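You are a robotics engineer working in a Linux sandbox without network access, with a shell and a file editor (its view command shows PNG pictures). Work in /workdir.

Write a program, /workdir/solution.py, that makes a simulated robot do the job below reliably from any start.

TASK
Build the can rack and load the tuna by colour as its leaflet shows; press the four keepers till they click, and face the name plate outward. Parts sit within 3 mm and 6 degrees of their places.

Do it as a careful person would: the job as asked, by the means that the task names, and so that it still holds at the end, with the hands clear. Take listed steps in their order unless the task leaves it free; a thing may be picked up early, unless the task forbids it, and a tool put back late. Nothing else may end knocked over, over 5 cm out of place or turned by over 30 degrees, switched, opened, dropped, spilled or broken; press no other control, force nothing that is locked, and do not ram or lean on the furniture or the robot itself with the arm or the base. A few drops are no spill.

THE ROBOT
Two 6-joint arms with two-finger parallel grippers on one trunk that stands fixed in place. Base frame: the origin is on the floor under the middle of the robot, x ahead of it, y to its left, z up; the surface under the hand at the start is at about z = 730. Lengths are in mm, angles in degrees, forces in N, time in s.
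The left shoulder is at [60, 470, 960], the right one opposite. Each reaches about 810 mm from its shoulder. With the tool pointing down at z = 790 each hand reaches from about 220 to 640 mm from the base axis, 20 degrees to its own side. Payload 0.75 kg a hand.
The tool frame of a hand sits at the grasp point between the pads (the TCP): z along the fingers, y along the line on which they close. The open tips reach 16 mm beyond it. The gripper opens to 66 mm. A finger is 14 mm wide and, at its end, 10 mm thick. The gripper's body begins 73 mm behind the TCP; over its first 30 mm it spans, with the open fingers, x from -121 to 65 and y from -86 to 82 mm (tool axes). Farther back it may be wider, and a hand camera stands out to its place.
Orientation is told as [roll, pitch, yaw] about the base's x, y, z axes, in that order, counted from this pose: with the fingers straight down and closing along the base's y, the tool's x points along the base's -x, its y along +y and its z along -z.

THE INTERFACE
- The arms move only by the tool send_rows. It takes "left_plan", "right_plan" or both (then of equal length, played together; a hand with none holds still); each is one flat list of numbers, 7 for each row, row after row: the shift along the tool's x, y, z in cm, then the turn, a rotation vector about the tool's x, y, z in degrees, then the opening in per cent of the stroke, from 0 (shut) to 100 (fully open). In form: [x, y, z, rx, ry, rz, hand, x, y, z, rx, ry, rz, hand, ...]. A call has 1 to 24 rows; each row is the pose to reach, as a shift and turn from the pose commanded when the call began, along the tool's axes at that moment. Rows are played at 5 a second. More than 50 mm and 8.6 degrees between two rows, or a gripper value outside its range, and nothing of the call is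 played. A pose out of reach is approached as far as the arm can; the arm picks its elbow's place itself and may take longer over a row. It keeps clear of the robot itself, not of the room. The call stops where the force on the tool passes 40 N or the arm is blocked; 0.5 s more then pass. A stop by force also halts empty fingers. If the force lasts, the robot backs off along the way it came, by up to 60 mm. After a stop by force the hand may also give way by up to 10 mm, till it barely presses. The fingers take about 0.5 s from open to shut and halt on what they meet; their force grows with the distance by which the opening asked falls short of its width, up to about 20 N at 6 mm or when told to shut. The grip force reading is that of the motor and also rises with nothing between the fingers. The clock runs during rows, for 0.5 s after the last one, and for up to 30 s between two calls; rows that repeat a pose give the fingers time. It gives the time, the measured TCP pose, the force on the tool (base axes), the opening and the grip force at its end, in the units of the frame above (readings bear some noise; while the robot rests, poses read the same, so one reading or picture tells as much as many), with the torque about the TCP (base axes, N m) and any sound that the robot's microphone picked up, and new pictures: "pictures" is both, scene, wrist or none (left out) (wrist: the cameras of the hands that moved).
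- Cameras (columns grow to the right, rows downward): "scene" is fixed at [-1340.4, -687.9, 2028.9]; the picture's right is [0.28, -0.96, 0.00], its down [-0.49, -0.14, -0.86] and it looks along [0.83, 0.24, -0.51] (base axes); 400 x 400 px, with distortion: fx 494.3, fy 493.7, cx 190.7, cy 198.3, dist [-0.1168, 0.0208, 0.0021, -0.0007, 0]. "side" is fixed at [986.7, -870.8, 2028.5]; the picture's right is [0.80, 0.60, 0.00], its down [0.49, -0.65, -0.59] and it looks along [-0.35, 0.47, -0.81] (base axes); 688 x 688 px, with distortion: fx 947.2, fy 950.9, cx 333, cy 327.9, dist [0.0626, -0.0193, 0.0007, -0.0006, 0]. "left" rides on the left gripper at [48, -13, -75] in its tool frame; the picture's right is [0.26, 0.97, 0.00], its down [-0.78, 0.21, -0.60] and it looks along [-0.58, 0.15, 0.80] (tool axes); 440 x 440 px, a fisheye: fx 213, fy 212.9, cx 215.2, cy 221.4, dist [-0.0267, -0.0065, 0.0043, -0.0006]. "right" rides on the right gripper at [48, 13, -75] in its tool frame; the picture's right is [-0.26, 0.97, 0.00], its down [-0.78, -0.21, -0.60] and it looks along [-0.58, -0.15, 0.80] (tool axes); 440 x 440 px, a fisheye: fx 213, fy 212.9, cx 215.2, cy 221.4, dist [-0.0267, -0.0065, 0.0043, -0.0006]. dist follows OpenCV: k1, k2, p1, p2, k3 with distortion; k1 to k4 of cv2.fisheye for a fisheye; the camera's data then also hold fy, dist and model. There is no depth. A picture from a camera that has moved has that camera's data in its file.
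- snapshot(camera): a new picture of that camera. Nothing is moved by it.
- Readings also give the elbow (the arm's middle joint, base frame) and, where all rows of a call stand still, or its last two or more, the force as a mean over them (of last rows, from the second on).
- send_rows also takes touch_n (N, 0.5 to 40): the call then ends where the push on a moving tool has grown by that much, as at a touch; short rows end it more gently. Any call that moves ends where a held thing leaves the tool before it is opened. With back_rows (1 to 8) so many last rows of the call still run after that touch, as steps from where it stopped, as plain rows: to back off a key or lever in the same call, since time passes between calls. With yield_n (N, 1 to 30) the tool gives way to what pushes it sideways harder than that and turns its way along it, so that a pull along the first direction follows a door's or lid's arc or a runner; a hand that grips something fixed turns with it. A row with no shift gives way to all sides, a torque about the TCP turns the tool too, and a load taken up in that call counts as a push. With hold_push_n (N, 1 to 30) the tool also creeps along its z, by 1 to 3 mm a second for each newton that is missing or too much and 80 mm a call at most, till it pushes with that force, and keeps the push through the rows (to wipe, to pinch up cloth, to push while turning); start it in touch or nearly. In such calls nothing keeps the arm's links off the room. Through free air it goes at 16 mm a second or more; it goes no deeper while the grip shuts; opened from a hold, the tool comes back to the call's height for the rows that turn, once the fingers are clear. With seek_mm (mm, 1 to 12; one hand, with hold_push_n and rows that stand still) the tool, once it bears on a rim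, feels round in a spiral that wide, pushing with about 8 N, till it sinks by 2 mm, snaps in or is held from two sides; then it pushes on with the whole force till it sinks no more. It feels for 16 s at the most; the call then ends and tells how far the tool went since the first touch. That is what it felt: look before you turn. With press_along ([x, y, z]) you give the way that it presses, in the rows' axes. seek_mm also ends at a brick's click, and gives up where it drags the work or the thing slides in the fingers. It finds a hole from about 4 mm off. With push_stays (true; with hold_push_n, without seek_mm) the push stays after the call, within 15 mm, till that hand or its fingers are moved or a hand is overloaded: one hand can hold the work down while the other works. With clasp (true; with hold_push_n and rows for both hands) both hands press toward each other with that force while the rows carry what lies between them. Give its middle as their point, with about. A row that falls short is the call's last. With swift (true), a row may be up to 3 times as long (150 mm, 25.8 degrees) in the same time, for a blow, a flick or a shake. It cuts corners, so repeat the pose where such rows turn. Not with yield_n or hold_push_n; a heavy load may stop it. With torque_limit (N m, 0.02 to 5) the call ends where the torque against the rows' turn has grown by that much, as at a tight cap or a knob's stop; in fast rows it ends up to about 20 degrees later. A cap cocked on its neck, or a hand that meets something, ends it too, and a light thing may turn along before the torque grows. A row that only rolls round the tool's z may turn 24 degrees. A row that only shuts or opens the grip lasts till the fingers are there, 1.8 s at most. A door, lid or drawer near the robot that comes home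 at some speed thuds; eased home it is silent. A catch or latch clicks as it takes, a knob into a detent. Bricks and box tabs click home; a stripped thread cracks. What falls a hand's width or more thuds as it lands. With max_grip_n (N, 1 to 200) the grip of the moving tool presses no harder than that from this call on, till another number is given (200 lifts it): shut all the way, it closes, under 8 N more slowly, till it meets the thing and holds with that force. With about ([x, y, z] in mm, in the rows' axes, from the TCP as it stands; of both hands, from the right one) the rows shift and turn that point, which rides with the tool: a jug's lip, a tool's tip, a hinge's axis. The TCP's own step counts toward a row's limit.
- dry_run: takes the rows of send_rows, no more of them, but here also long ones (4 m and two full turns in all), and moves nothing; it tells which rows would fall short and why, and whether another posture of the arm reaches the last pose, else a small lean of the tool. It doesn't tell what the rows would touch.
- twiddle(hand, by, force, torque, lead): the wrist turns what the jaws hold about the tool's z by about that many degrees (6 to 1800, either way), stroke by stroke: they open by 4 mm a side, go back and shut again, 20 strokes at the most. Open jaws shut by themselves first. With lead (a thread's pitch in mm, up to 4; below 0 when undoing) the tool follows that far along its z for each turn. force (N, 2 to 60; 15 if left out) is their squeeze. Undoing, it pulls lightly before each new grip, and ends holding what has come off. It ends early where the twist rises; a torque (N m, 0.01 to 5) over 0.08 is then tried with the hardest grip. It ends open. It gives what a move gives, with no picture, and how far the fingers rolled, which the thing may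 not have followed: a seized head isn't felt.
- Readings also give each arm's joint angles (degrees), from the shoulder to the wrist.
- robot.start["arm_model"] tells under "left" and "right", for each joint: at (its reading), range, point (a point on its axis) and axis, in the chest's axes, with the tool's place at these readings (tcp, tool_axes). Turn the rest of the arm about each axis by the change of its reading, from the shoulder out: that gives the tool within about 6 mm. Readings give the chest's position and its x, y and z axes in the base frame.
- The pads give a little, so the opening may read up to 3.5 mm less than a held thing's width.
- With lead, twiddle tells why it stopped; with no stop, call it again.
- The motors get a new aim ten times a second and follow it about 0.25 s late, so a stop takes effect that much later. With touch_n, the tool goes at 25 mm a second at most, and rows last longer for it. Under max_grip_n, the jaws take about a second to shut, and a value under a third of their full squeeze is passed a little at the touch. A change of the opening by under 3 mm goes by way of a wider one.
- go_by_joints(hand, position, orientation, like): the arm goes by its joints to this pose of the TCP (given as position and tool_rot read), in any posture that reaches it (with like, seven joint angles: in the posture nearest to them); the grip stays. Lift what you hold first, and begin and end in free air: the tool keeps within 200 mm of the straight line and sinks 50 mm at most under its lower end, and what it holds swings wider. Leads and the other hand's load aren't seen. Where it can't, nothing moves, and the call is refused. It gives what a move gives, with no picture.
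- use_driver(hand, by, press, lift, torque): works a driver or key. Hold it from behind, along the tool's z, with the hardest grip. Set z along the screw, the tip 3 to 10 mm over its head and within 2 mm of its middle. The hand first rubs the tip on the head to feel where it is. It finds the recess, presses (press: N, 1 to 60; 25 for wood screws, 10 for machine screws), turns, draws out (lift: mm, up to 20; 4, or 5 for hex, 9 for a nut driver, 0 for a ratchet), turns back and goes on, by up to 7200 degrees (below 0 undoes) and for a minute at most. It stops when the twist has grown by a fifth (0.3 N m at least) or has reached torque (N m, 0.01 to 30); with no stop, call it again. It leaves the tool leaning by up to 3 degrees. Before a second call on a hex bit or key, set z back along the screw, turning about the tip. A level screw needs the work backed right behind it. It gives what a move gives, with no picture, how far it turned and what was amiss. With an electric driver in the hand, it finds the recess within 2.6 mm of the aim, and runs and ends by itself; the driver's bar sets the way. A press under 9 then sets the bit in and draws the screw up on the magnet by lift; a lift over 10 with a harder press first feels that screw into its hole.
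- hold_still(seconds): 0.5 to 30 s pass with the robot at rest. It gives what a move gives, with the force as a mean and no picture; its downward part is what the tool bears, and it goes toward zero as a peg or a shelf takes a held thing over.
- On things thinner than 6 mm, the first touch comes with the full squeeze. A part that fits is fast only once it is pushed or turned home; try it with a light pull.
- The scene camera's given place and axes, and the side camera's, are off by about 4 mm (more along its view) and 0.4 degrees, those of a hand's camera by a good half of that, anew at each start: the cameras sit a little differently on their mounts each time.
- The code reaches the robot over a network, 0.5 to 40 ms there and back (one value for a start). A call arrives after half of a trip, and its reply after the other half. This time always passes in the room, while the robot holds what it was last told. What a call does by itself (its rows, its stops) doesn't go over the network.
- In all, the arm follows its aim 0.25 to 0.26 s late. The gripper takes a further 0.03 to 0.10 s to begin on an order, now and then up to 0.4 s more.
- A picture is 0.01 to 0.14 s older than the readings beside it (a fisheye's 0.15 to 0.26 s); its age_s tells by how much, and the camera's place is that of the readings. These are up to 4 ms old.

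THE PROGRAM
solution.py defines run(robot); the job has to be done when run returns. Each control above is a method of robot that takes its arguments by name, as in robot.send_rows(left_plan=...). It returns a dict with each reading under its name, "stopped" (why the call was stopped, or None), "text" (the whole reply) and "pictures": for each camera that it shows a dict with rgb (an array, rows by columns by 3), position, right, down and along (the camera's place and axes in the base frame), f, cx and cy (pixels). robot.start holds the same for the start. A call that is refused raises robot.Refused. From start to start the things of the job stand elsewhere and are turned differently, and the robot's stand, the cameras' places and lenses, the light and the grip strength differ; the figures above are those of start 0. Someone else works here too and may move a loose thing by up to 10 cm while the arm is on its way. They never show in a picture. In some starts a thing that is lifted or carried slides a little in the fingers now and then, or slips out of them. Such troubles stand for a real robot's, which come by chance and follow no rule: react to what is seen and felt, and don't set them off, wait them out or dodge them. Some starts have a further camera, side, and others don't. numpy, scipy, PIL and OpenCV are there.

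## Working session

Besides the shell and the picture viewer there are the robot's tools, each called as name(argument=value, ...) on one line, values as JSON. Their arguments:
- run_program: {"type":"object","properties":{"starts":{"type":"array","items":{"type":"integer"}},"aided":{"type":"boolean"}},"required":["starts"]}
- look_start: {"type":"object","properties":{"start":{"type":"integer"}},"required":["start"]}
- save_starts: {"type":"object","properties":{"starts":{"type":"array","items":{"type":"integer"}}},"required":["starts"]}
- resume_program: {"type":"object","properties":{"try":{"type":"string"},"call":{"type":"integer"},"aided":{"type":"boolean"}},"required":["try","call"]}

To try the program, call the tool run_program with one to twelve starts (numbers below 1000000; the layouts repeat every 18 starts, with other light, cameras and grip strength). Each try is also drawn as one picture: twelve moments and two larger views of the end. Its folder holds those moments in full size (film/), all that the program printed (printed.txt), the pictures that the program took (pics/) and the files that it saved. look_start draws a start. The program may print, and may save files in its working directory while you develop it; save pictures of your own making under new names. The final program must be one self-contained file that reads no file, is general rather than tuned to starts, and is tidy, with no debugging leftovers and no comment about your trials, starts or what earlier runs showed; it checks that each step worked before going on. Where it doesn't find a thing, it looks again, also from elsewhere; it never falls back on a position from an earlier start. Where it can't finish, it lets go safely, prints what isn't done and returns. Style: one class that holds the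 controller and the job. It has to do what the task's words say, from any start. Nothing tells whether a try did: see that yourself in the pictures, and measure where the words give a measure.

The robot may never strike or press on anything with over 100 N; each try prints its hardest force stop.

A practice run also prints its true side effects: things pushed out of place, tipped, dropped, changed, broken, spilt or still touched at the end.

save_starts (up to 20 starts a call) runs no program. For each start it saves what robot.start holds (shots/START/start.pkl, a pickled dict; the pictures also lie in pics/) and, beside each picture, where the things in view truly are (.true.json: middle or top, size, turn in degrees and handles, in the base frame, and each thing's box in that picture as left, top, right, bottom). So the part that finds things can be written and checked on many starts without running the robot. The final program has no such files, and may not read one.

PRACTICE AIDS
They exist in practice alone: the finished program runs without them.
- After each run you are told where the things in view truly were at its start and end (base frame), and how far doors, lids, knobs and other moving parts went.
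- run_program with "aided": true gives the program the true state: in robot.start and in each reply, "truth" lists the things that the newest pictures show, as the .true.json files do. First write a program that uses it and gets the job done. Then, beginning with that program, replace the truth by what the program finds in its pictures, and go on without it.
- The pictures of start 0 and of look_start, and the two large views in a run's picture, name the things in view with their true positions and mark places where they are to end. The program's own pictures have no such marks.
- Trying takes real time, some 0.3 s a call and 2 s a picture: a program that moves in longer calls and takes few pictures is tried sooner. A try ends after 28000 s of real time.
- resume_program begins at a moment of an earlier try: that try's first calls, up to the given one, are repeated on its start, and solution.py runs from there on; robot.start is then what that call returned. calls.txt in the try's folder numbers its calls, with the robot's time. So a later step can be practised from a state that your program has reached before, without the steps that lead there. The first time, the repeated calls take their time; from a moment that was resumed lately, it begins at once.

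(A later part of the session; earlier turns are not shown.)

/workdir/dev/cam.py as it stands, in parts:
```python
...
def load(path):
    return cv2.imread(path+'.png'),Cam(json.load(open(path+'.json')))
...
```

```bash
cd /workdir; cat src/j5_skills.py src/j6_job.py; cat dev/t.py dev/build.py dev/ed.py
```

```text
    # ------------------------------------------------------------ handling the parts

    def goal(self, place):
        """Where a place is; one that rests on another goes with that one's part."""
        if place.base and place.base.part:
            return self.where(place.base.part) @ inv(place.base.local) @ place.local
        return self.where(self.plinth) @ place.local

    def grab(self, part, step):
        """Bring the hand to the part, correcting by sight, and shut it. Whether it holds the part."""
        arm, first, offered = step.arm, self.where(part), part.parent in self.arms

        def tool(back):
            return unrolled(part.kind, self.where(part), first) @ step.tool @ pose(-back * Z)

        near = next(back for back in range(4, 200, 4) if room(moved(tool(back), hand_balls(0)[:66]), [(part.shape, first)]) > 5)
        arm.grip = min(step.grasp.width + step.play, OPEN)
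        if not self.travel(arm, tool(max(45, near + 10)), not offered):
            return False
        there = all((self.check(arm, part) or offered) and self.settle(arm, tool(back), step.play / 5) for back in [near] * (near < 32) + [0])
        if there and (self.check(arm, part) is not False or offered) and self.settle(arm, tool(0), min(step.play / 4, 2.5), True):
            self.set_grip(arm, 0)
            if abs(arm.width + 0.7 - step.grasp.width) < min(3.5, 0.6 * step.grasp.width):
                held = inv(self.where(arm)) @ unrolled(part.kind, self.where(part), first) @ step.symmetry
                self.leave_stand(part)
                self.believe(part, arm, self.where(arm) @ squared(held, step.grasp.tool), (1.5, 0.4, 1.5), (1, 2, 1), self.where(arm) @ pose(PAD))
                arm.load, part.width, part.handled = part, step.grasp.width, True
                return True
            self.set_grip(arm, max(arm.width, step.grasp.width) + step.play)
        self.back_off(arm, 45)
        return False

    def back_off(self, arm, distance):
        """Draw the hand back along its fingers, or as far as the arm allows."""
        return any(self.glide(arm, self.where(arm) @ pose(-share * distance * Z), 15) for share in (1, 0.7, 0.4))

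    def holds(self, arm, *marks):
        """Whether the hand still holds its part; a picture tells how."""
        if arm.load:
            arm.load.misses = 0 if self.check(arm, arm.load, *marks) else arm.load.misses + 1
        return arm.load is not None

    def lose(self, arm):
        part, arm.load = arm.load, None
        self.believe(part, None, self.where(part), 20, 20)
        part.lost = True

    def pick(self, step):
        arm, part = step.arm, step.part
        if self.grab(part, step):
            self.glide(arm, shifted(self.where(arm), part.kind.lift * Z), 8)
            self.holds(arm)
        else:
            part.lost, part.failures = True, part.failures + 1

    def hand_over(self, part, step):
        giver, taker, width = part.parent, step.arm, part.width
        offer = step.at @ inv(part.local)
        if apart(self.laden_balls(giver, self.joints(giver, offer)), self.laden_balls(taker, taker.q)) < 60:
            self.park(taker)
        if self.travel(giver, offer, False) and self.holds(giver) and self.grab(part, step):
            giver.load = None
            self.set_grip(giver, width + 12)
            self.back_off(giver, 60)
            self.park(giver)
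            self.holds(taker)

    def put(self, part, place, step):
        """Carry the part over its place, line it up by sight, seat it, let go and see that it sits."""
        arm, kind, first = part.parent, part.kind, part.local
        marks = [self.plinth] + [other.part for other in self.places if other.part and other.name in ('side', 'rod')]

        def tool(by):
            return self.goal(place) @ by @ step.tool @ first @ inv(unrolled(kind, part.local, first))

        def lined_up(by):
            for _ in range(3):
                if not (self.glide(arm, tool(by)) and self.holds(arm, *marks)):
                    return False
                if np.linalg.norm(apply(self.where(arm), PAD) - apply(tool(by), PAD)) < 2.5:
                    break
            return True

        if not (self.travel(arm, tool(pose((kind.entry + 22) * Z))) and self.holds(arm, *marks)):
            return
        for attempt in range(4):
            way, clicks = seating(kind, attempt), self.clicks
            if not lined_up(way[0]):
                return
            self.seat(arm, [tool(by) for by in way], kind.push)
            if kind.name == 'keeper':
                for push in (16, 28):
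                    if arm.load and self.clicks == clicks and self.height(part, place) < 7.5:
                        self.seat(arm, [tool(way[-1])], push)
            if not self.holds(arm, *marks):
                return
            if self.clicks > clicks if kind.name == 'keeper' else self.height(part, place) < 2.8:
                self.let_go(arm, step.play)
                return self.judge(arm, part, place)
        self.glide(arm, shifted(self.where(arm), (kind.entry + 10) * Z), 8)

    def seat(self, arm, tools, push):
        """Go slowly through the tool poses and end by pushing down with this force."""
        stops = [stop for a, b in zip([self.where(arm), *tools], tools) for stop in between(a, b, 1.5, 1.0)]
        ramp = np.linspace(0, 1, int(push / 3) + 3)[1:]
        pushes = np.outer(np.r_[np.zeros(len(stops)), ramp], -push * Z)
        self.drive(arm, [self.joints(arm, stop) for stop in stops + stops[-1:] * len(ramp)], pushes)

    def height(self, part, place):
        """How far the part's highest end stands above where it belongs."""
        return apply(inv(self.goal(place)) @ self.where(part), np.outer((1, -1), part.kind.ends))[:, 2].max()

    def let_go(self, arm, play):
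        part, arm.load = arm.load, None
        self.drive(arm, [arm.q], [0 * Z])
        self.believe(part, self.plinth, self.where(part), 1.5, 1.5)
        self.set_grip(arm, part.width + min(play, 12))
        self.back_off(arm, 55)

    def judge(self, arm, part, place):
        """Count the place as filled if the part is seen to sit in it."""
        seen = self.check(arm, part, self.plinth)
        for tilt, heading in ((25, 0), (25, 45), (25, -45)):
            view = None if seen else self.look_at(self.goal(place)[:3, 3], 230, tilt, heading)
            if view:
                self.observe(view, self.plinth)
                seen = self.follow(view, part)
        shift, angle = misfit(part.kind, inv(self.goal(place)) @ self.where(part))
        if seen and (np.abs(shift) < (3.5, 2.6, 3.5)).all() and np.linalg.norm(angle) < 5:
            part.place, place.part = place, part
        else:
            part.place, place.part, part.lost = None, None, not seen

    # ------------------------------------------------------------ the job

    def survey(self):
        """Find the plinth, the mat and the parts on and beside it."""
        view = self.find_plinth((530, -30))
        if view is None:
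            return False
        self.lay_mat(view)
        standing = ['rod', 'side', 'plate', 'can']
        for number, look in enumerate(TOUR + ROUND[:10]):
            if number < len(TOUR) or self.lacking(standing):
                self.look_over(*look, self.lacking(standing) + [self.kinds['keeper']], False)
        return True

    def loose(self, place):
        """The parts that could fill the place; if one of them is in a hand, only that."""
        parts = [part for part in self.parts
                 if part.kind.name == place.name and place.colour in (None, part.colour) and not part.place and part.failures < 4]
        return [part for part in parts if part.parent in self.arms] or parts

    def advance(self, place, parts):
        """Do the next stage of bringing one of the parts to the place. False if there is no way."""
        if parts[0].parent in self.arms:
            steps = self.plan(parts, place)
            if steps and len(steps) == 2:
                self.put(parts[0], place, steps[1])
            elif steps:
                self.hand_over(parts[0], steps[1])
            return steps is not None
        lost, astray = [part for part in parts if part.lost], [part for part in parts if part.handled]
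        steps = None if lost else astray and self.plan(astray, place) or self.plan(parts, place)
        if steps is None:
            part = min(lost or parts, key=lambda part: part.failures)
            part.failures += not lost
            self.inspect(part)
        elif place.name == 'keeper' and not steps[0].part.inspected:
            self.inspect(steps[0].part)
        else:
            self.pick(steps[0])
        return True

    def fill(self, place):
        """Bring a fitting part to the place, stage by stage, from however things stand."""
        looks = iter(TOUR + ROUND)
        for _ in range(24):
            while not (place.part or self.loose(place)) and (look := next(looks, None)):
                self.look_over(*look, [self.kinds[place.name]], True)
            if place.part or not (self.loose(place) and self.advance(place, self.loose(place))):
                break
        if all(other.part for other in self.places if other.name == place.name):
            for phantom in [part for part in self.parts if part.kind.name == place.name and not part.place]:
                self.forget(phantom)
        return place.part is not None

    def work(self):
        if self.survey() and all(self.fill(place) for place in self.places):
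            for arm in self.arms:
                self.park(arm)


# ---- dev tail
import pickle, time, traceback, os
ONLY = None
STATE = None
CAP = 800
#CONFIG
T0 = time.time()
class Tap:
    def __init__(s, robot):
        s.r, s.start, s.Refused, s.rec, s.t, s.truth, s.pics = robot, robot.start, robot.Refused, [], 0, {}, 0
    def __getattr__(s, name):
        def call(**k):
            if len(s.rec) > CAP: raise RuntimeError('cap')
            reply = getattr(s.r, name)(**k)
            s.rec.append((name, k, {a: ({c: {e: f for e, f in d.items() if e != 'rgb'} for c, d in b.items()} if a == 'pictures' and b else b) for a, b in reply.items()}))
            s.t = reply.get('time', s.t); s.last = reply if 'time' in reply else getattr(s, 'last', None)
            if name == 'snapshot': s.pics += 1; s.truth = reply.get('truth') or []
            extra = [l for l in reply.get('text', '').split('\n') if any(w in l.lower() for w in ('sound', 'click', 'thud', 'heard', 'short', 'reach'))]
            if reply.get('stopped') or extra: log('!! %s %s %s' % (name, reply.get('stopped'), extra))
            return reply
        return call
LOG = Record(f=None, depth=0, job=None, hook=None)
def log(text):
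    r = LOG.job.robot
    LOG.f.write('%3d p%-3d %4.0fs %s%s\n' % (len(r.rec), r.pics, r.t, ' ' * LOG.depth, text)); LOG.f.flush()
def v(a, n=1): return '(' + ' '.join('%.*f' % (n, x) for x in np.ravel(a)) + ')'
def tag(x):
    if isinstance(x, Record):
        if hasattr(x, 'grasp'): return '%s[%s]%s c%.1f play%s' % (x.arm.name[0].upper(), v(apply(x.grasp.tool, PAD), 0), v(x.grasp.tool[:3, 2]), x.cost, getattr(x, 'play', ''))
        if hasattr(x, 'kind'): return '%s%d' % (x.kind.name, x.slot.start // 6)
        if hasattr(x, 'shoulder'): return x.name[0].upper()
        if hasattr(x, 'number'): return '#%d%s' % (x.number, x.name)
        if hasattr(x, 'rgb'): return 'view'
        return getattr(x, 'name', 'rec')
    if isinstance(x, list): return '[' + ', '.join(map(tag, x[:4])) + ']' if x and not isinstance(x[0], (np.ndarray, tuple)) else '[%d]' % len(x)
    if isinstance(x, np.ndarray): return v(x[:3, 3] if x.shape == (4, 4) else x, 0)
    if isinstance(x, float): return '%.1f' % x
    return '' if callable(x) else str(x)
WORDS = {'side': 'stepped side', 'rod': 'collared rod', 'can': 'tuna', 'plate': 'name plate', 'plinth': 'plinth'}
def state(job, part):
    at = job.where(part); out = 'share %.2f' % part.share
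    if part.parent in job.arms: out += ' held ' + v(gap(inv(part.local), part.grip0)) if hasattr(part, 'grip0') else ''
    place = getattr(job, 'current', None)
    if place is not None and job.plinth:
        rel = inv(job.goal(place)) @ at
        if np.linalg.norm(rel[:3, 3]) < 60: out += ' vs place ' + ''.join(map(v, misfit(part.kind, rel)))
    truth = job.robot.truth or []; mid = apply(at, part.shape.middle)
    same = [t for t in truth if WORDS.get(part.kind.name, '?') in t['name'] and 'centre' in t]; pl = [t for t in truth if 'plinth' in t['name']]
    if same:
        t = min(same, key=lambda t: np.linalg.norm(mid - t['centre'])); err = mid - t['centre']
        if pl: err = err - (apply(job.where(job.plinth), (0, 0, -10)) - pl[0]['centre'])
        out += ' err%s %s tilt %s' % ('P' if pl else '', v(err), t.get('tilt'))
    return out
def wrap_method(name, after=None, before=False):
    f = getattr(Job, name)
    def g(self, *a, **k):
        if before: log('%s %s' % (name, ' '.join(map(tag, a)))); LOG.depth += 1
        t0 = time.process_time(); out = f(self, *a, **k)
        if before: LOG.depth -= 1
        text = after(self, out, *a) if after else ''
        if text is not None: log('%s%s -> %s %s%s' % (name, '' if before else ' ' + ' '.join(map(tag, a[:2])), tag(out), text, ' [%.0fs cpu]' % (time.process_time() - t0) if time.process_time() - t0 > 8 else ''))
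        if LOG.hook: LOG.hook(self, name, out, a)
        return out
    setattr(Job, name, g)
def after_grab(job, out, part, step):
    if out: part.grip0 = inv(part.local)
    return 'width %.1f' % step.arm.width
def force(job, arm): return 'F' + v(job.robot.last[arm.name + '_wrist_force'], 0)
_fill = Job.fill
def fill(job, place):
    if ONLY is not None and place.number not in ONLY: return True
    job.current = place
    return _fill(job, place)
Job.fill = fill
for n in ('fill', 'put', 'hand_over', 'pick', 'inspect', 'look_over', 'press', 'set_down', 'review'):
    if hasattr(Job, n): wrap_method(n, lambda *a: None, True)
wrap_method('grab', after_grab)
wrap_method('plan'); wrap_method('lose'); wrap_method('forget')
wrap_method('discover', lambda j, o, *a: ' '.join('%s%s%.2f' % (p.colour or '', v(j.where(p)[:3, 3], 0), p.share) for p in o) if o else None)
wrap_method('check', lambda j, o, arm, part, *a: state(j, part) + ''.join(' MISS' + tag(m) for m in a if m.misses))
wrap_method('seat', lambda j, o, arm, tools, *a: 'left ' + v(apply(j.where(arm), PAD) - apply(tools[-1], PAD)) + force(j, arm) + ' push %.0f' % a[0])
wrap_method('judge', lambda j, o, arm, part, place: 'OK' if place.part else 'REJECTED')
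for n in ('travel', 'glide'): wrap_method(n, lambda j, o, *a: None if o else '')
wrap_method('picture', lambda *a: None)
def run(robot):
    LOG.f = open('log.txt', 'w'); tap = Tap(robot)
    if STATE: job = pickle.loads(STATE); job.robot = tap
    else: job = Job(tap)
    LOG.job = job
    try:
        if STATE: all(job.fill(place) for place in job.places)
        else: job.work()
    except Exception:
        log(traceback.format_exc())
    finally:
        pickle.dump((robot.start, tap.rec), open('rec.pkl', 'wb'))
    print('done', sum(p.part is not None for p in job.places), len(tap.rec), 'cpu %.0f wall %.0f' % (time.process_time(), time.time() - T0))
import sys,glob
text=''.join(open(p).read() for p in sorted(glob.glob('/workdir/src/*.py')))
if len(sys.argv)>1: text+=open('/workdir/dev/t.py').read().replace('#CONFIG',sys.argv[1])
open('/workdir/solution.py','w').write(text); compile(text,'solution.py','exec')
def sub(path, old, new):
    path='/workdir/src/'+path+'.py' if '/' not in path else path
    s=open(path).read(); assert s.count(old)==1,(path,old[:50],s.count(old)); open(path,'w').write(s.replace(old,new))
def span(path, a, b, new):
    path='/workdir/src/'+path+'.py' if '/' not in path else path
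    s=open(path).read(); i=s.index(a); j=s.index(b,i) if b else len(s); open(path,'w').write(s[:i]+new+s[j:])
```

```bash
cd /workdir; cat dev/mock.py dev/m2.py dev/world.py dev/tools.py dev/p2.py dev/lg.py dev/rec.py dev/ob.py dev/vo.py; ls runs
```

```text
class Mock:
    class Refused(Exception): pass
    def __init__(s,n):
        s.start=pickle.load(open(f'/workdir/shots/{n}/start.pkl','rb')); s.start['truth']=json.load(open(f'/workdir/shots/{n}/pics/000_scene.true.json'))['things']
        s.arms={k:new_arm(s.start,k) for k in ('left','right')}; s.t=0; s.calls=0; s.pics=0; s.rng=np.random.default_rng(n); s.width_of=lambda name,w: w
        for k,a in s.arms.items(): a.cmd=tool_pose(s.start,k); a.q=angles(a,a.cmd); a.w=66; a.asked=66
    def to(s,a,T,j):
        a.cmd=T; c=angles(a,T); assert c[2]>3,('reach',c); sag,play=lag(a,c); c=c+sag+j; a.q=np.clip(a.q,c-play,c+play)
    def reply(s):
        r={'stopped':None,'time':s.t,'text':''}; s.calls+=1
        for k,a in s.arms.items():
            T=chain(a,a.q)[0]; r[k+'_position']=T[:3,3].round(1); r[k+'_tool_rot']=Rotation.from_matrix(T[:3,:3]@DOWN).as_euler('xyz',degrees=True).round(1); r[k+'_width']=a.w; r[k+'_wrist_force']=[0,0,0]; r[k+'_ft_torque']=[0,0,0]
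        return r
    def send_rows(s,**k):
        for n,a in s.arms.items():
            if n+'_plan' in k:
                rows=np.reshape(k[n+'_plan'],(-1,7)); assert 1<=len(rows)<=24; c0=a.cmd; j=s.rng.uniform(-1,1,6)*[.05,.05,.05,.3,.3,.3]
                for r in rows:
                    T=c0@pose(r[:3]*10,turn(r[3:6])); g=gap(T,a.cmd); assert np.linalg.norm(g[:3])<50 and np.linalg.norm(g[3:])<8.6 and 0<=r[6]<=100,('row',g); s.to(a,T,j)
                    if abs(r[6]*.66-a.asked)>1e-6: a.asked=r[6]*.66; a.w=s.width_of(n,a.asked)
        s.t+=.5+.2*len(rows); return s.reply()
    def go_by_joints(s,hand,position,orientation,like=None):
        s.to(s.arms[hand],pose(position,Rotation.from_euler('xyz',orientation,degrees=True).as_matrix()@DOWN),0); s.t+=1; return s.reply()
    def snapshot(s,camera): s.pics+=1; return {'pictures':s.start['pictures']}
# dry test of the skills on the kinematic mock with perfect sight
exec(open('/workdir/dev/world.py').read()); exec(open('/workdir/dev/t.py').read()); os.chdir('/tmp')
job=world(int(sys.argv[1])); m=job.robot; job.robot=Tap(m); LOG.f=open('/tmp/log.txt','w'); LOG.job=job
Job.observe=lambda s,v,p: True
Job.inspect=lambda s,p: vars(p).update(inspected=True,lost=False)
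g=Job.grab
def grab(s,part,step):
    m.width_of=lambda n,w: max(w,step.grasp.width-1.5); return g(s,part,step)
Job.grab=grab
Job.judge=lambda s,arm,part,place: (vars(part).update(place=place),vars(place).update(part=part),s.believe(part,s.plinth,s.goal(place),1,1))
se=Job.seat
def seat(s,*a): s.clicks+=1; se(s,*a)
Job.seat=seat
for p in job.places: print(p.name[:2],int(job.fill(p)),end=' ',flush=True)
print(m.calls,m.pics,m.t)
exec(open('/workdir/dev/tools.py').read()); exec(open('/workdir/dev/mock.py').read())
COL={(-162,-189):'green',(-162,-251):'blue',(-162,-313):'red',(-162,-375):'green',(-52,-189):'yellow',(-52,-251):'red',(-52,-313):'blue',(-52,-375):'yellow'}
def world(n):
    m=Mock(n); job=Job(m); T=m.start['truth']; p=[t for t in T if t['name']=='bamboo plinth'][0]; c=np.array(p['centre'])
    job.plinth=job.add_part(job.kinds['plinth'],pose((c[0],c[1],762),yaw=p['yaw']+90),1,1)
    if n==3: c=c+(-20,14,0)
    job.mat=job.add_part(mat_kind(),pose((c[0]-42,c[1]-3,742)),1,1); job.fixtures.append(Record(shape=surroundings(),parent=job.mat,local=np.eye(4)))
    def add(name,x,y,yaw=0,rest=0,z=742,col=None):
        K=job.kinds[name]; q=job.add_part(K,pose((c[0]+x,c[1]+y,z),yaw=yaw)@K.rests[rest],1,1); q.colour=col
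        if K.stand: job.fixtures.append(Record(shape=K.stand,parent=q,local=np.eye(4)))
    for x in (28,80): add('side',x,282,-90)
    for x in (-178,-138,-98,-58): add('rod',x,282)
    add('plate',-161,0,col='blue')
    for (x,y),col in COL.items(): add('can',x,y,col=col)
    r=np.random.default_rng(n)
    for k,(x,y,z) in enumerate(((25,-240,742),(-80,-460,730),(-205,-100,742),(110,-440,730))): add('keeper',x,y,r.uniform(0,360),(0,0,0,n%3)[k],z)
    return job
import json,glob,pickle,time,os,sys
open('/tmp/all.py','w').write(''.join(open(_f).read() for _f in sorted(glob.glob('/workdir/src/*.py')))); exec(compile(open('/tmp/all.py').read(),'/tmp/all.py','exec'))
np.set_printoptions(linewidth=220,suppress=True,precision=2)
sys.path.insert(0,'/workdir/dev')
from mont import mont
def loadpic(path):
    d=json.load(open(path+'.json')); d['rgb']=cv2.imread(path+'.png')[...,::-1]; return d
def readpose(p): return pose(p['position'],Rotation.from_matrix(np.array([p[k] for k in ('right','down','along')]).T).as_matrix())
def draw(v,items,scale=2,crop=None,others=(),gamma=.8,mask=True):
    im=cv2.resize((255*(v.rgb[...,::-1]/255)**gamma).astype(np.uint8),None,fx=scale,fy=scale,interpolation=cv2.INTER_CUBIC)
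    if mask:
        c,_=cv2.findContours(cv2.resize(v.free.astype(np.uint8),None,fx=scale,fy=scale),cv2.RETR_LIST,cv2.CHAIN_APPROX_NONE); cv2.drawContours(im,c,-1,(255,128,0),1)
    for k,(shape,at) in enumerate(items):
        rows=visible(v,shape,at,others)
        if not len(rows): continue
        for p,s in zip(project(v,apply(at,rows[:,0])),rows[:,2].any(axis=1)):
            cv2.circle(im,tuple((((p+.5)*scale-.5)*16).round().astype(int)),14,[(0,0,255),(255,0,255),(0,255,0),(0,128,255)][k%4] if s else (255,255,0),-1,cv2.LINE_AA,4)
    if crop: im=im[int(crop[0]*scale):int(crop[1]*scale),int(crop[2]*scale):int(crop[3]*scale)]
    return im
def mount(side):
    k=-1 if side=='left' else 1
    al=unit([-.5792,-.1543*k,.8004]); ri=unit([-.2575*k,.9663,0]); 
    return pose((48,13*k,-75),Rotation.from_matrix(np.array([ri,np.cross(al,ri),al]).T).as_matrix())
def calib(v,m,side,width=66):
    at=inv(m); S=spread(np.eye(4),(1.8,1.8,3.2),.2,at[:3,3]); f=fit_shape(v,finger_outline(width,1 if side=='left' else -1),at,S@S.T); return f
exec(open('/workdir/dev/world.py').read())
for n in map(int,sys.argv[1:]):
    job=world(n); out=[]; t0=time.time()
    for place in leaflet():
        t=time.time(); c=[p for p in job.parts if p.kind.name==place.name and p.parent is None and place.colour in (None,p.colour)]
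        pl=job.plan(c,place)
        if pl: p=pl[0].part; out.append('%s:%s%.0f'%(place.name[:2],''.join(s.arm.name[0] for s in pl[:-1]).upper(),sum(s.cost for s in pl))+''.join('/%.0f'%k if k>1 else '' for k in [np.linalg.norm(turn_vector(inv(s.symmetry@s.grasp.tool)@s.tool)) for s in (pl[0],pl[-1])]))
        else: p=c[0]; out.append('%s:NONE(%d,%d)'%(place.name[:2],sum(len(job.stations(a,p,job.where(p),p.kind.grasps,16)) for a in job.arms),sum(len(job.stations(a,p,job.where(job.plinth)@place.local,p.kind.grasps,p.kind.skew)) for a in job.arms)))
        if time.time()-t>3: out[-1]+='[%.0fs]'%(time.time()-t)
        job.leave_stand(p); job.believe(p,job.plinth,job.where(job.plinth)@place.local,1,1)
    print(n,'%.0fs'%(time.time()-t0),*out,flush=True)
import sys,glob,re
run=glob.glob('/workdir/runs/'+sys.argv[1]+'*')[0]; L=open(run+'/log.txt').read().splitlines()
def short(l):
    l=re.sub(r'^ *(\d+) p(\d+) +\d+s +',r'\1/\2 ',l); l=l.replace('-> True share ','').replace('-> None ','').replace('keeper','ke').replace(' vs place ',' @').replace('play','p').replace('-0.0','0').replace('0.0 ','0 ').replace('discover view','disc')
    l=re.sub(r'^(\S+ plan) \[.*?\] \S+',r'\1',l); l=re.sub(r'\[\((\S+ \S+ \S+)\)\]\(\S+ \S+ \S+\)',r'(\1)',l)
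    if '-h' not in sys.argv: l=re.sub(r' held \(.*?\)','',l)
    return re.sub(' +',' ',l).strip()[:150]
if len(sys.argv)>3 and sys.argv[2][0]!='-':
    for l in L:
        m=re.match(r' *(\d+) p',l)
        if (m and int(sys.argv[2])<=int(m[1])<=int(sys.argv[3])): print(short(l))
else:
    out=[]; cur=None
    for l in L:
        m=re.match(r' *(\d+) p\d+ +\d+s +(\S+) ?(\S*)',l)
        if not m:
            if 'Error' in l: out.append(' '+l[:80])
            continue
        n,w,a=m.groups()
        if w=='fill': out.append(' %s:%s '%(n,a[1:].replace('keeper','ke')[:4]))
        elif w in('pick','hand_over','inspect','look_over','set_down'): out.append({'pick':'P','hand_over':'H','inspect':'I','look_over':'o','set_down':'D'}[w])
        elif w=='put': out.append('T')
        elif w=='seat': out.append('s')
        elif w=='!!': out.append('*' if 'snap' in l else '!')
        elif w=='lose': out.append('LOSE')
        elif w=='judge' and 'REJ' in l: out.append('X')
        elif '-> False' in l: out.append({'check':'c','grab':'g','travel':'t','glide':'l'}.get(w,'?'))
        elif w=='plan' and '-> None' in l: out.append('N')
        if 'MISS' in l: out.append('m')
    print(run[-7:],''.join(out))
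def load(run):
    run=glob.glob('/workdir/runs/'+run+'*')[0]; start,rec=pickle.load(open(run+'/rec.pkl','rb')); return run,start,rec
def picfile(run,k,cam):
    return f'{run}/pics/{k:03d}_{cam}.png'
class Replay:
    class Refused(Exception): pass
    def __init__(s,run):
        s.run,s.start,s.rec=load(run); s.k=0; s.files=sorted(f for f in glob.glob(s.run+'/pics/*.png') if not os.path.basename(f).startswith('000')); s.n=0
    def next(s):
        if s.k>=len(s.rec): raise StopIteration
        name,kw,r=s.rec[s.k]; s.k+=1
        if name=='snapshot':
            cam=kw['camera']; f=s.files[s.n]; s.n+=1; assert f.endswith(cam+'.png'),f
            r=dict(r,pictures={cam:dict(r['pictures'][cam],rgb=cv2.imread(f)[...,::-1])})
        return name,kw,r
    def __getattr__(s,name):
        def call(**k):
            n,kw,r=s.next(); assert n==name,('diverged',s.k,n,name); return r
        return call
def open_loop(job):
    """next recorded picture, whatever the code asked for"""
    R=job.robot
    while R.rec[R.k][0]!='snapshot': job.read(R.next()[2])
    return job.picture(job.arms[R.rec[R.k][1]['camera']=='right'])
def overlay(job,view,scale=1.5,parts=None,crop=None):
    back=inv(job.camera(view.arm)); im=draw(view,[],scale,mask=False)
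    for k,p in enumerate(parts or job.parts):
        at=back@job.where(p); rows=visible(view,p.shape,at,job.screens(view.arm,p))
        for px in project(view,apply(at,rows[:,0])): cv2.circle(im,tuple((((px+.5)*scale-.5)*16).round().astype(int)),9,[(0,0,255),(255,0,255),(0,255,0),(0,128,255)][k%4],-1,cv2.LINE_AA,4)
    if crop: im=im[int(crop[0]*scale):int(crop[1]*scale),int(crop[2]*scale):int(crop[3]*scale)]
    return im
# python dev/ob.py RUN [maxcall]: replays a run with its own solution.py and stores every observe() in obs.pkl
import sys,glob,os,pickle
run=glob.glob('/workdir/runs/'+sys.argv[1]+'*')[0]; top=int(sys.argv[2]) if len(sys.argv)>2 else 9999
exec(open(run+'/solution.py').read()); run_=glob.glob('/workdir/runs/'+sys.argv[1]+'*')[0]
exec(open('/workdir/dev/rec.py').read()); os.chdir('/tmp'); CAP=top
LOG.f=open('/tmp/log_%s.txt'%sys.argv[1],'w'); tap=Tap(Replay(sys.argv[1])); job=Job(tap); LOG.job=job
OBS=[]; VIEWS={}; _fit=fit_shape; _pic=Job.picture; cur=Record(part=None)
def fit_shape(view,shape,at,cov,others=()):
    f=_fit(view,shape,at,cov,others)
    if cur.part: OBS.append(Record(pic=tap.pics,call=len(tap.rec),tag=tag(cur.part),shape=shape,at=at,cov=cov,others=others,fit=Record(**vars(f))))
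    return f
_ob=Job.observe
def observe(s,view,part):
    cur.part=part; o=_ob(s,view,part); cur.part=None; return o
Job.observe=observe
def picture(s,arm):
    v=_pic(s,arm); VIEWS[tap.pics]=Record(focal=v.focal,centre=v.centre,dist=v.dist,free=np.packbits(v.free),balance=arm.balance,camera=s.camera(arm),name=arm.name,parts=[(tag(p),p.shape,s.where(p)) for p in s.parts]); return v
Job.picture=picture
try: job.work()
except Exception as e: print(repr(e))
pickle.dump((OBS,VIEWS),open(run_+'/obs.pkl','wb')); print(len(OBS),len(VIEWS))
# python dev/vo.py RUN pic[:tag] ... : draws the recorded fits (expected magenta, fitted red) into v/a.png
exec(open('/workdir/dev/tools.py').read())
def getobs(name):
    run=glob.glob('/workdir/runs/'+name+'*')[0]; OBS,V=pickle.load(open(run+'/obs.pkl','rb'))
    files=sorted(f for f in glob.glob(run+'/pics/*.png') if not os.path.basename(f).startswith('000'))
    def view(n):
        d=V[n]; rgb=cv2.imread(files[n-1])[...,::-1].astype(np.float32)*d.balance
        return Record(rgb=rgb.astype(np.float32),focal=d.focal,centre=d.centre,dist=d.dist,free=np.unpackbits(d.free)[:440*440].reshape(440,440)>0,kept={},camera=d.camera,parts=d.parts)
    return OBS,view
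if __name__=='__main__' and sys.argv[0].endswith('vo.py'):
    OBS,view=getobs(sys.argv[1]); ims=[]; sc=float(os.environ.get('S',1.5))
    for a in sys.argv[2:]:
        n,_,t=a.partition(':'); v=view(int(n)); v.rgb=v.rgb.clip(0,255); os_=[o for o in OBS if o.pic==int(n) and o.tag.startswith(t)]
        for o in os_: print(n,o.tag,'share %.2f seen %.0f merit %.2f'%(o.fit.share,o.fit.seen,o.fit.merit),gap(o.fit.at,o.at).round(1),'sig',np.sqrt(np.diag(o.cov)).round(1))
        im=draw(v,[(os_[0].shape,os_[-1].fit.at),(os_[0].shape,os_[0].at)][:int(os.environ.get('K',2))] if os_ and t else [],sc,others=os_[0].others if os_ else (),mask=False)
        cv2.putText(im,a,(5,18),0,.6,(255,255,255),2); ims.append(im)
    w=int(os.environ.get('W',2)); w=min(w,len(ims)); ims+=[ims[0]*0]*(-len(ims)%w)
    cv2.imwrite('/workdir/v/a.png',np.vstack([np.hstack(ims[k:k+w]) for k in range(0,len(ims),w)]))
002_start5
003_start5
004_start5
005_start1
005_start9
006_start1
006_start10
006_start15
007_start0
007_start1
007_start10
007_start7
008_start5
009_start0
009_start1
009_start10
009_start14
009_start3
009_start9
010_start0
010_start1
010_start10
010_start9
011_start1
011_start5
012_start0
012_start10
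012_start12
012_start5
012_start7
012_start9
013_start5
```

```bash
cd /workdir; python - <<'E'
import pickle,glob,collections,re
c=collections.Counter()
for f in glob.glob('runs/01[123]*/rec.pkl'):
    try: s,rec=pickle.load(open(f,'rb'))
    except Exception as e: print(f,e); continue
    for n,k,r in rec:
        for l in r.get('text','').splitlines():
            key=re.sub(r'-?\d+(\.\d+)?','#',l)[:230]
            c[key]+=1
        if r.get('stopped'): c['STOP '+re.sub(r'-?\d+(\.\d+)?','#',r['stopped'])]+=1
for k,v in c.most_common(): print(v,k)
E
```

```text
2094 time: #
2094 left_position: [#, #, #]
2094 left_tool_rot: [#, #, #]
2094 left_wrist_force: [#, #, #]
2094 left_ft_torque: [#, #, #]
2094 left_width: #
2094 left_grip_force: #
2094 left_joint angles: [#, #, #, #, #, #, #]
2094 left_elbow: [#, #, #]
2094 right_position: [#, #, #]
2094 right_tool_rot: [#, #, #]
2094 right_wrist_force: [#, #, #]
2094 right_ft_torque: [#, #, #]
2094 right_width: #
2094 right_grip_force: #
2094 right_joint angles: [#, #, #, #, #, #, #]
2094 right_elbow: [#, #, #]
2094 chest position: [#, #, #]
2094 chest axes: [[#, #, #], [#, #, #], [#, #, #]]
1374 taken
1250 right joints allow a turn about the tool's z of: [#, #]
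821 left joints allow a turn about the tool's z of: [#, #]
599 head pan, tilt: [#, #]
328 stops so far: #, the hardest at # N
240 left_mean force: [#, #, #]
240 right_mean force: [#, #, #]
41 right hand out of reach, approached as far as the arm can: row # (row #: joint # at its end (# is at the shoulder); short by # mm and # degrees)
20 right hand out of reach, approached as far as the arm can: row # (row #: the arm would meet the robot's body; short by # mm and # degrees)
19 heard: snap
6 stopped in row # (right hand): the force on the tool passed its limit at # N (the readings are from after the stop); the commanded pose is now the measured one
6 STOP stopped in row # (right hand): the force on the tool passed its limit at # N (the readings are from after the stop); the commanded pose is now the measured one
6 right hand out of reach, approached as far as the arm can: row # (row #: the arm can't take that pose from this posture; short by # mm and # degrees)
4 right hand out of reach, approached as far as the arm can: row # (row #: joint #, # at its end (# is at the shoulder); short by # mm and # degrees)
3 right hand out of reach, approached as far as the arm can: row # (row #: the arm is stretched; short by # mm and # degrees)
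1 stopped in row # (left hand): the held thing left the tool; the commanded pose is now the measured one
1 STOP stopped in row # (left hand): the held thing left the tool; the commanded pose is now the measured one
1 right hand out of reach, approached as far as the arm can: row # (row #: joint #, #, # at its end (# is at the shoulder); short by # mm and # degrees)
1 stopped (right hand): the force on the tool passed its limit at # N (the readings are from after the stop); the commanded pose is now the measured one
1 STOP stopped (right hand): the force on the tool passed its limit at # N (the readings are from after the stop); the commanded pose is now the measured one
1 heard: pop
```

```bash
cd /workdir; for s in 0 5 7 9 10 12; do python dev/lg.py 012_start$s; done; ls runs/012_start9; python - <<'E'
import pickle
s,rec=pickle.load(open('runs/012_start9/rec.pkl','rb'))
print(s['arm_model']['right'])
print([ (k,type(v).__name__) for k,v in s.items()])
E
```

```text
_start0 ooooooooooooooooo 39:0sid PcgIPcgIPcgIPHTs 106:1sid PTs 126:2rod PHTs 163:3rod PHTs 199:4rod PHtgHtgHtgHTsm 242:5rod PTs 261:6ke IP!!gII!tIIP!gIP!!!!!!!!!!gI!P!lgIPHHHTss*s 417:7ke IPT*s 441:8ke P!LOSElIPgIPTmmsmmm*sm 503:9ke NINININININININIooIPT*s 557:10pl ooooooooooooooooooooooooooooPTs 633:11ca PcgI ValueError: a cannot be empty unless no samples are taken
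_start5 ooooooooooooooooo 40:0sid PHtgHtgHcccTs 80:1sid PTs 100:2rod PTs 119:3rod PTs 139:4rod PTs 162:5rod PTs 182:6ke IPHT*s 215:7ke IPT*s 237:8ke IIIIPHTs*s! 284:9ke IINININININININININININIoooNINININININIoooooooooooNIooooooooNIooooooooooooNIooo
_start7 ooooooooooooooooo 41:0sid PHcccTs 76:1sid PTs 97:2rod PTs 118:3rod PTs 141:4rod PTs 162:5rod PTms 186:6ke IP!gII!t!I!I!P!!l!gI!I!!NI!!NI!I!!NI!!t!o!!o!!o!oooooI!!!!NI!!!!NI!!!!NII!!!!oo!!o!!o!!o!!ooooo!!o!tIP!!!!gIP!!gI!!!!I!!
_start9 oooooooo 21:0sid PHTs 60:1sid PTs 82:2rod PTs 103:3rod PTs 121:4rod PTs 141:5rod PTs 160:6ke IPHT*sm 194:7ke IIPT*s 218:8ke PT*s 239:9ke IPHHT*s 290:10pl PTs 309:11ca PTs 326:12ca PTs 343:13ca PTs 362:14ca PTs 380:15ca PTs 398:16ca NI ValueError: a cannot be empty unless no samples are taken
start10 ooooooo 19:0sid PHccccTsss 66:1sid PTs 84:2rod PT!LOSEtIPTs 120:3rod PTs 139:4rod PTmms 163:5rod PcgIPTs 187:6ke IPHTss*s 234:7ke IIPT*s 259:8ke IPHTm*sm 304:9ke PT*s 325:10pl PTs 346:11ca PTs 366:12ca PN
start12 ooooooo 19:0sid PHcccTs 60:1sid PTs 80:2rod PHTs 115:3rod PTscXPTmmsmmmmsmmmsmmsmTmmsmmmsmmmmsmmsmTmmsmmsmmsmmsmTmmsmmsmsmsTmmmsmmsmmmsmsTmsmmsmmmsmmmsmTmmsmmsmmsmmsmTmmsmmmsmmsmmsmTmmsmmmsmmsmmsmTmmsmmmmsmmsmlTmmmsmmmsmmsmmmmsmTmsmmmsmmsmmsmTmsmmmsmmsmmmsmTmmsmmmsmmsmlTmmmmsmmsmmmsmmmmsmTsmsmmsmmsmTmsmmsmsmmsmTmmsmsmsmsmTsmsmmsmmsmTmmsmmmsmmmsmlTmmsmmmsmmsmmsm
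calls.txt
film.png
log.txt
obs.pkl
printed.txt
rec.pkl
solution.py
{'at': [20.76, -2.05, 0.0, 92.3, 0.02, 90.78, 20.63], 'range': [[-175.0, 175.0], [-104.0, 70.0], [0.0, 0.0], [2.0, 178.0], [-175.0, 175.0], [-105.0, 126.0], [-175.0, 175.0]], 'point': [[60.0, -470.0, -48.0], [60.0, -470.0, 0.0], [60.0, -470.0, 0.0], [105.6, -452.7, 301.9], [292.6, -381.8, 301.0], [386.2, -346.4, 300.6], [384.4, -347.0, 195.9]], 'axis': [[0.0, 0.0, 1.0], [-0.3544, 0.9351, 0.0], [0.0, 0.0, 0.0], [-0.3544, 0.9351, 0.0], [0.9351, 0.3544, -0.0044], [-0.3544, 0.9351, 0.0004], [-0.0171, -0.0061, -0.9998]], 'slides': [False, False, False, False, False, False, False], 'tcp': [382.8, -347.6, 100.9], 'tool_axes': [[-0.9999, -0.0013, 0.0163], [-0.0014, 1.0, -0.0061], [-0.0163, -0.0061, -0.9998]]}
[('stopped', 'NoneType'), ('text', 'str'), ('time', 'float'), ('left_position', 'list'), ('left_tool_rot', 'list'), ('left_wrist_force', 'list'), ('left_ft_torque', 'list'), ('left_width', 'float'), ('left_grip_force', 'float'), ('left_joint angles', 'list'), ('left_elbow', 'list'), ('right_position', 'list'), ('right_tool_rot', 'list'), ('right_wrist_force', 'list'), ('right_ft_torque', 'list'), ('right_width', 'float'), ('right_grip_force', 'float'), ('right_joint angles', 'list'), ('right_elbow', 'list'), ('chest position', 'list'), ('chest axes', 'list'), ('head pan, tilt', 'list'), ('pictures', 'dict'), ('arm_model', 'dict')]
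```

```bash
cd /workdir; python dev/lg.py 012_start9 0 140 | cut -c1-170 | head -150
```

```text
5/1 look_over (-110, 0) 35 0 [rod, side, plate, can] False
7/2 look_over (-60, -280) 10 0 [rod, side, plate, can] False
9/3 forget can11
9/3 disc can -> [can14] red(480 -351 779)0.92
9/3 disc can -> [can12, can13, can14] green(377 -478 778)0.98 green(375 -291 778)0.88 red(480 -351 779)0.92
9/3 disc can -> [can6, can7, can8, can9] yellow(488 -475 779)1.00 blue(488 -413 779)0.99 red(377 -415 779)0.97 blue(376 -353 779)0.99 yellow(484 -289 
9/3 disc ke -> [ke15, ke16, ke17] (568 -470 753)0.78 (502 -545 741)0.78 (397 -216 754)0.63 [10s cpu]
9/3 look_over (-120, -430) 15 0 [rod, side, plate, ke] False
11/4 disc ke -> [ke18, ke19] (361 -512 739)0.70 (392 -512 739)0.61
11/4 look_over (100, -420) 15 0 [rod, side, plate, ke] False
13/5 disc ke -> [ke20] (706 -391 740)0.77
13/5 look_over (100, -210) 15 0 [rod, side, plate, ke] False
15/6 look_over (100, 270) 15 0 [rod, side, plate, ke] False
17/7 disc rod -> [rod21, rod22, rod23] (429 177 760)0.82 (389 176 759)0.80 (469 178 760)0.78
17/7 disc side -> [side24, side25] (555 179 746)0.88 (608 180 747)0.82
17/7 look_over (-80, 280) 10 0 [rod, plate, ke] False
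19/8 disc rod -> [rod26] (350 176 759)0.75
19/8 look_over (-100, 0) 25 -40 [plate, ke] False
21/9 disc plate -> [plate27] blue(373 -104 746)0.96
21/9 fill #0side
21/9 plan -> [L(-12 0 27) c2.9 p15, R(39 0 70) c5.8 p16, R(39 0 70) c2.3 p22]
21/9 pick L(-12 0 27) c2.9 p15
23/10 check L side25 0.90
25/11 check L side25 0.87
26/11 grab side25 L(-12 0 27) c2.9 p15 -> True width 11.6
28/12 check L side25 0.80
28/12 plan -> [L(-12 -0 28) c0 p, R(39 0 70) c5.9 p16, R(39 0 70) c2.3 p22]
28/12 hand_over side25 R(39 0 70) c5.9 p16
34/13 check L side25 0.47
38/14 check R side25 0.49
40/15 check R side25 0.52
41/15 grab side25 R(39 0 70) c5.9 p16 -> True width 12.1
47/16 check R side25 0.60
47/16 plan -> [R(39 -0 71) c0 p, R(39 -0 71) c2.3 p22]
47/16 put side25 #0side R(39 -0 71) c2.3 p22
51/17 check R side25 0.86 @(0.4 0 34.8)(0.3 -0.2 -0.1)
53/18 check R side25 0.84 @(-3.0 -0.5 18.7)(0.2 3.1 -0.2)
55/18 seat R [5] left (0.2 -0.7 0.9)F(9 5 1) push 4
56/19 check R side25 0.75 @(0.4 -0.8 0.5)(-0.1 -0.1 -0.1)
60/20 check R side25 0.91 @(-0.2 -1.1 0.3)(-0.1 0.1 -0.1)
60/20 judge R side25 OK
60/20 fill #1side
60/20 plan -> [L(14 0 60) c1.0 p22, L(14 0 60) c1.1 p22]
60/20 pick L(14 0 60) c1.0 p22
62/21 check L side24 0.94
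64/22 check L side24 0.93
65/22 grab side24 L(14 0 60) c1.0 p22 -> True width 11.7
67/23 check L side24 0.91
67/23 plan -> [L(14 0 60) c0 p, L(14 0 60) c1.2 p22]
67/23 put side24 #1side L(14 0 60) c1.2 p22
72/24 check L side24 0.76 @(0.3 1.0 33.4)(0.4 0.2 -0.2)
74/25 check L side24 0.80 @(-2.3 3.1 20.6)(0.1 2.9 0.1)
76/26 check L side24 0.79 @(-3.1 1.1 19.8)(0 2.8 0.0)
77/26 seat L [5] left (-0.1 -0.4 -0.1)F(-4 6 7) push 4
78/27 check L side24 0.84 @(-0.1 -0.4 0.3)(0 0 -0.1)
82/28 check L side24 0.94 @(0.1 -1.0 -0.1)(0 -0.1 -0.2)
82/28 judge L side24 OK
82/28 fill #2rod
82/28 plan -> [R(0 25 0) c4.2 p6, R(0 25 0) c2.1 p22] [9s cpu]
82/28 pick R(0 25 0) c4.2 p6
86/29 check R rod26 0.73
90/30 check R rod26 0.66
91/30 grab rod26 R(0 25 0) c4.2 p6 -> True width 9.1
93/31 check R rod26 0.80
93/31 plan -> [R(0 25 1) c0 p, R(0 25 1) c2.1 p22]
93/31 put rod26 #2rod R(0 25 1) c2.1 p22
95/32 check R rod26 0.83 @(0.9 -1.5 34.5)(-0.1 0 -0.2)
97/33 check R rod26 0.84 @(-0.3 -1.0 15.6)(0 0 0.0)
98/33 seat R [2] left (0.3 0.2 0.6)F(2 0 4) push 0
99/34 check R rod26 0.83 @(0.2 0.1 0.4)(0 0 -0.2)
103/35 check R rod26 0.80 @(-0.6 0.3 -0.4)(0.2 0 -0.1)
103/35 judge R rod26 OK
103/35 fill #3rod
103/35 plan -> [L(0 25 0) c3.7 p6, L(0 25 0) c2.5 p22]
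103/35 pick L(0 25 0) c3.7 p6
105/36 check L rod23 0.74
107/37 check L rod23 0.75
108/37 grab rod23 L(0 25 0) c3.7 p6 -> True width 9.4
110/38 check L rod23 0.81
110/38 plan -> [L(-0 26 -0) c0 p, L(-0 26 -0) c2.4 p22]
110/38 put rod23 #3rod L(-0 26 -0) c2.4 p22
113/39 check L rod23 0.84 @(2.5 0 35.2)(-0.1 0 0.7)
115/40 check L rod23 0.84 @(-0.3 -0.6 16.5)(-0.2 0 -0.1)
116/40 seat L [2] left (-0.8 -0.1 0.5)F(1 -3 2) push 0
117/41 check L rod23 0.84 @(-0.6 0.1 0.3)(-0.1 0 0)
121/42 check L rod23 0.78 @(0.2 0 -0.5)(0 0 0)
121/42 judge L rod23 OK
121/42 fill #4rod
121/42 plan -> [L(0 25 0) c3.5 p6, L(0 25 0) c3.6 p22]
121/42 pick L(0 25 0) c3.5 p6
123/43 check L rod22 0.74
125/44 check L rod22 0.80
127/45 check L rod22 0.83
128/45 grab rod22 L(0 25 0) c3.5 p6 -> True width 9.2
130/46 check L rod22 0.88
130/46 plan -> [L(0 24 -0) c0 p, L(0 24 -0) c3.8 p22]
130/46 put rod22 #4rod L(0 24 -0) c3.8 p22
133/47 check L rod22 0.92 @(-0.1 3.4 30.5)(0.6 0 0)
135/48 check L rod22 0.91 @(-0.7 -0.5 16.0)(-0.1 0 0.1)
136/48 seat L [2] left (0.9 1.0 0.2)F(-4 6 3) push 0
137/49 check L rod22 0.90 @(0.7 0.9 0.3)(-0.1 0 0.3)
```

```bash
cd /workdir; python dev/lg.py 012_start9 309 400 | grep -v "plan\|pick" | cut -c1-120 | head -60; python dev/lg.py 012_start5 237 284 -h | cut -c1-150; tail -30 runs/013_start5/solution.py
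```

```text
309/115 check R plate27 1.00 @(0 -0.3 -0.8)(0.6 -0.1 0.2)
309/115 judge R plate27 OK
309/115 fill #11can
311/116 check R can7 0.97
313/117 check R can7 0.92
314/117 grab can7 R(0 0 11) c1.2 p15 -> True width 32.5
316/118 check R can7 0.99
316/118 put can7 #11can R(-0 0 11) c1.2 p22
318/119 check R can7 0.97 @(-1.9 1.1 44.7)(-0.3 0 0.2)
320/120 check R can7 0.99 @(-0.3 1.2 26.6)(-0.2 0 0.1)
321/120 seat R [2] left (0.9 0.2 0.7)F(2 1 3) push 0
322/121 check R can7 1.00 @(1.1 0.1 0.6)(0.1 0 -0.1)
326/122 check R can7 0.98 @(1.8 0 0.0)(0 0 0.2)
326/122 judge R can7 OK
326/122 fill #12can
328/123 check R can9 0.96
330/124 check R can9 0.98
331/124 grab can9 R(0 0 17) c1.2 p15 -> True width 32.6
333/125 check R can9 0.99
333/125 put can9 #12can R(-1 0 17) c4.2 p6
335/126 check R can9 0.93 @(-0.4 0 44.4)(0.1 0 -0.3)
337/127 check R can9 0.96 @(-0.3 -0.1 24.2)(-0.2 0 0)
338/127 seat R [2] left (1.2 0.1 1.4)F(1 1 2) push 0
339/128 check R can9 0.99 @(0.9 0 0.7)(0.1 0 -0.2)
343/129 check R can9 0.98 @(1.6 -1.3 -0.1)(-0.1 0 0.2)
343/129 judge R can9 OK
343/129 fill #13can
346/130 check R can6 1.00
348/131 check R can6 1.00
349/131 grab can6 R(0 0 17) c0.7 p22 -> True width 32.8
351/132 check R can6 1.00
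351/132 put can6 #13can R(0 0 18) c4.0 p6
354/133 check R can6 0.97 @(-1.3 -1.0 44.3)(-0.2 0 0.1)
356/134 check R can6 0.99 @(1.2 0.5 28.0)(-0.1 0 0.3)
357/134 seat R [2] left (0.4 0.9 -0.2)F(4 3 5) push 0
358/135 check R can6 1.00 @(-0.3 0.9 0.4)(0.1 0 0.3)
362/136 check R can6 1.00 @(-0.7 0.5 0.3)(-0.1 0 0.0)
362/136 judge R can6 OK
362/136 fill #14can
365/137 check R can10 0.99
367/138 check R can10 0.99
368/138 grab can10 R(0 0 17) c1.4 p15 -> True width 32.5
370/139 check R can10 1.00
370/139 put can10 #14can R(-2 0 16) c3.3 p6
372/140 check R can10 1.00 @(0.2 -0.7 44.3)(-0.3 0 0.0)
374/141 check R can10 1.00 @(0.1 -0.3 25.8)(-0.1 0 -0.1)
375/141 seat R [2] left (0.4 0.5 -0.5)F(2 1 2) push 0
376/142 check R can10 1.00 @(0.4 0.6 -0.6)(-0.1 0 0)
380/143 check R can10 1.00 @(0.2 0.9 -0.9)(-0.4 0 -0.2)
380/143 judge R can10 OK
380/143 fill #15can
382/144 check R can14 0.99
384/145 check R can14 1.00
385/145 grab can14 R(0 0 11) c0.7 p22 -> True width 32.7
387/146 check R can14 0.98
387/146 put can14 #15can R(-0 0 11) c0.9 p22
390/147 check R can14 1.00 @(0.9 -1.3 44.3)(0.1 0 0.1)
392/148 check R can14 1.00 @(0.7 -1.9 25.1)(-0.2 0 -0.3)
393/148 seat R [2] left (1.0 0.9 0.3)F(3 2 2) push 0
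394/149 check R can14 1.00 @(0.8 0.8 0.1)(0.2 0 0.1)
237/92 check R ke29 0.76 @(0.4 0 -0.4)(-0.1 0.5 0.2)
237/92 judge R ke29 OK
237/92 fill #8ke
237/92 plan -> [R(25 3 6) c1.9 p22, L(0 0 3) c4.8 p16, L(0 0 3) c1.4 p22]
237/92 inspect ke27
239/93 forget ke27
241/94 forget ke18
241/94 plan -> [R(25 0 8) c1.4 p22, L(0 0 3) c5.2 p16, L(0 0 3) c1.7 p22]
241/94 inspect ke14
243/95 forget ke14
245/96 disc ke -> [ke31] (554 -287 755)0.70
245/96 plan -> [R(27 0 7) c4.0 p22, L(0 0 3) c4.7 p16, L(0 0 3) c1.0 p22]
245/96 inspect ke19
247/97 forget ke19
247/97 disc ke -> [ke32] (700 -362 739)0.83
247/97 plan -> [R(25 0 8) c4.4 p22, L(0 0 3) c5.2 p16, L(0 0 3) c1.7 p22]
247/97 inspect ke31
249/98 forget ke31
251/99 disc ke -> [ke33] (554 -287 754)0.70
251/99 plan -> [R(26 0 8) c5.0 p22, L(0 0 3) c4.7 p16, L(0 0 3) c1.4 p22]
251/99 pick R(26 0 8) c5.0 p22
253/100 check R ke32 0.59
255/101 check R ke32 0.59
257/102 check R ke32 0.68
258/102 grab ke32 R(26 0 8) c5.0 p22 -> True width 11.3
260/103 check R ke32 0.83 held (-0.4 0.2 -1.1 0.1 -1.3 0.4)
260/103 plan -> [R(26 0 6) c0 p, L(0 0 3) c4.7 p16, L(0 0 3) c1.4 p22]
260/103 hand_over ke32 L(0 0 3) c4.7 p16
262/104 check R ke32 0.82 held (-0.3 0.2 -1.2 0.2 -0.9 0.3)
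264/105 check L ke32 0.72 held (-0.6 0.2 -0.7 0.3 -1.4 0.3)
266/106 check L ke32 0.82 held (-0.4 0.2 -0.7 0.4 -1.3 0.3)
267/106 grab ke32 L(0 0 3) c4.7 p16 -> True width 17.4
271/107 check L ke32 0.85 held (-0.6 -0.2 -0.4 -0.3 0.8 0.2)
271/107 plan -> [L(-0 -0 2) c0 p, L(-0 -0 2) c1.7 p22]
271/107 put ke32 #8ke L(-0 -0 2) c1.7 p22
275/108 check L ke32 0.69 held (-0.6 -0.1 -0.9 -0.2 0.9 0.2) @(0.5 -0.2 33.7)(0.2 0.2 -0.3)
277/109 check L ke32 0.55 held (-0.6 -0.1 -1.0 -0.2 0.9 0.2) @(0.1 -0.7 17.3)(-0.3 0 -0.1)
278/109 seat L [2] left (1.3 -1.7 1.0)F(-0 2 5) push 3
279/109 !! send_rows None ['heard: snap']
279/109 seat L [1] left (0.3 0.5 0.3)F(8 -6 8) push 16
280/110 check L ke32 0.64 held (-0.7 -0.2 -1.0 -0.2 0.8 0.1) @(0.2 -0.2 0.1)(-0.1 0.1 -0.2)
282/110 !! send_rows None ['heard: pop']
284/111 check L ke32 0.69 @(0.5 -0.8 0.2)(-0.1 0.2 -0.3)
284/111 judge L ke32 OK
284/111 fill #9ke
284/111 plan -> [R(0 0 3) c7.0 p22, R(0 0 3) c0.8 p22]
284/111 inspect ke33
import numpy as np
def run(robot):
    D=np.array([-31.5,-10.2,18.9,2.4,-3.1,1.0]); s=[0.0]
    def go(to,g):
        d=(to-s[0])*D; s[0]=to
        r=robot.send_rows(left_plan=[*(d[:3]/10),*d[3:],g]*2)
        h=[l for l in r['text'].splitlines() if 'heard' in l]
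        print('%.2f'%to,g,r['left_position'],np.round(r['left_wrist_force']),r['left_width'],h,r['stopped'] or ''); return h
    go(0,0)
    for k in (.2,.4,.6,.8,1): go(k,0)
    for k in (.6,.3,0,-.2,-.4,-.6,-.8,-1):
        if go(k,0): break
    for k in (0,.2,.4,.6,.8,1): go(k,0)
    go(.3,0); go(.3,46); go(0,46)
    robot.snapshot(camera='left')
```

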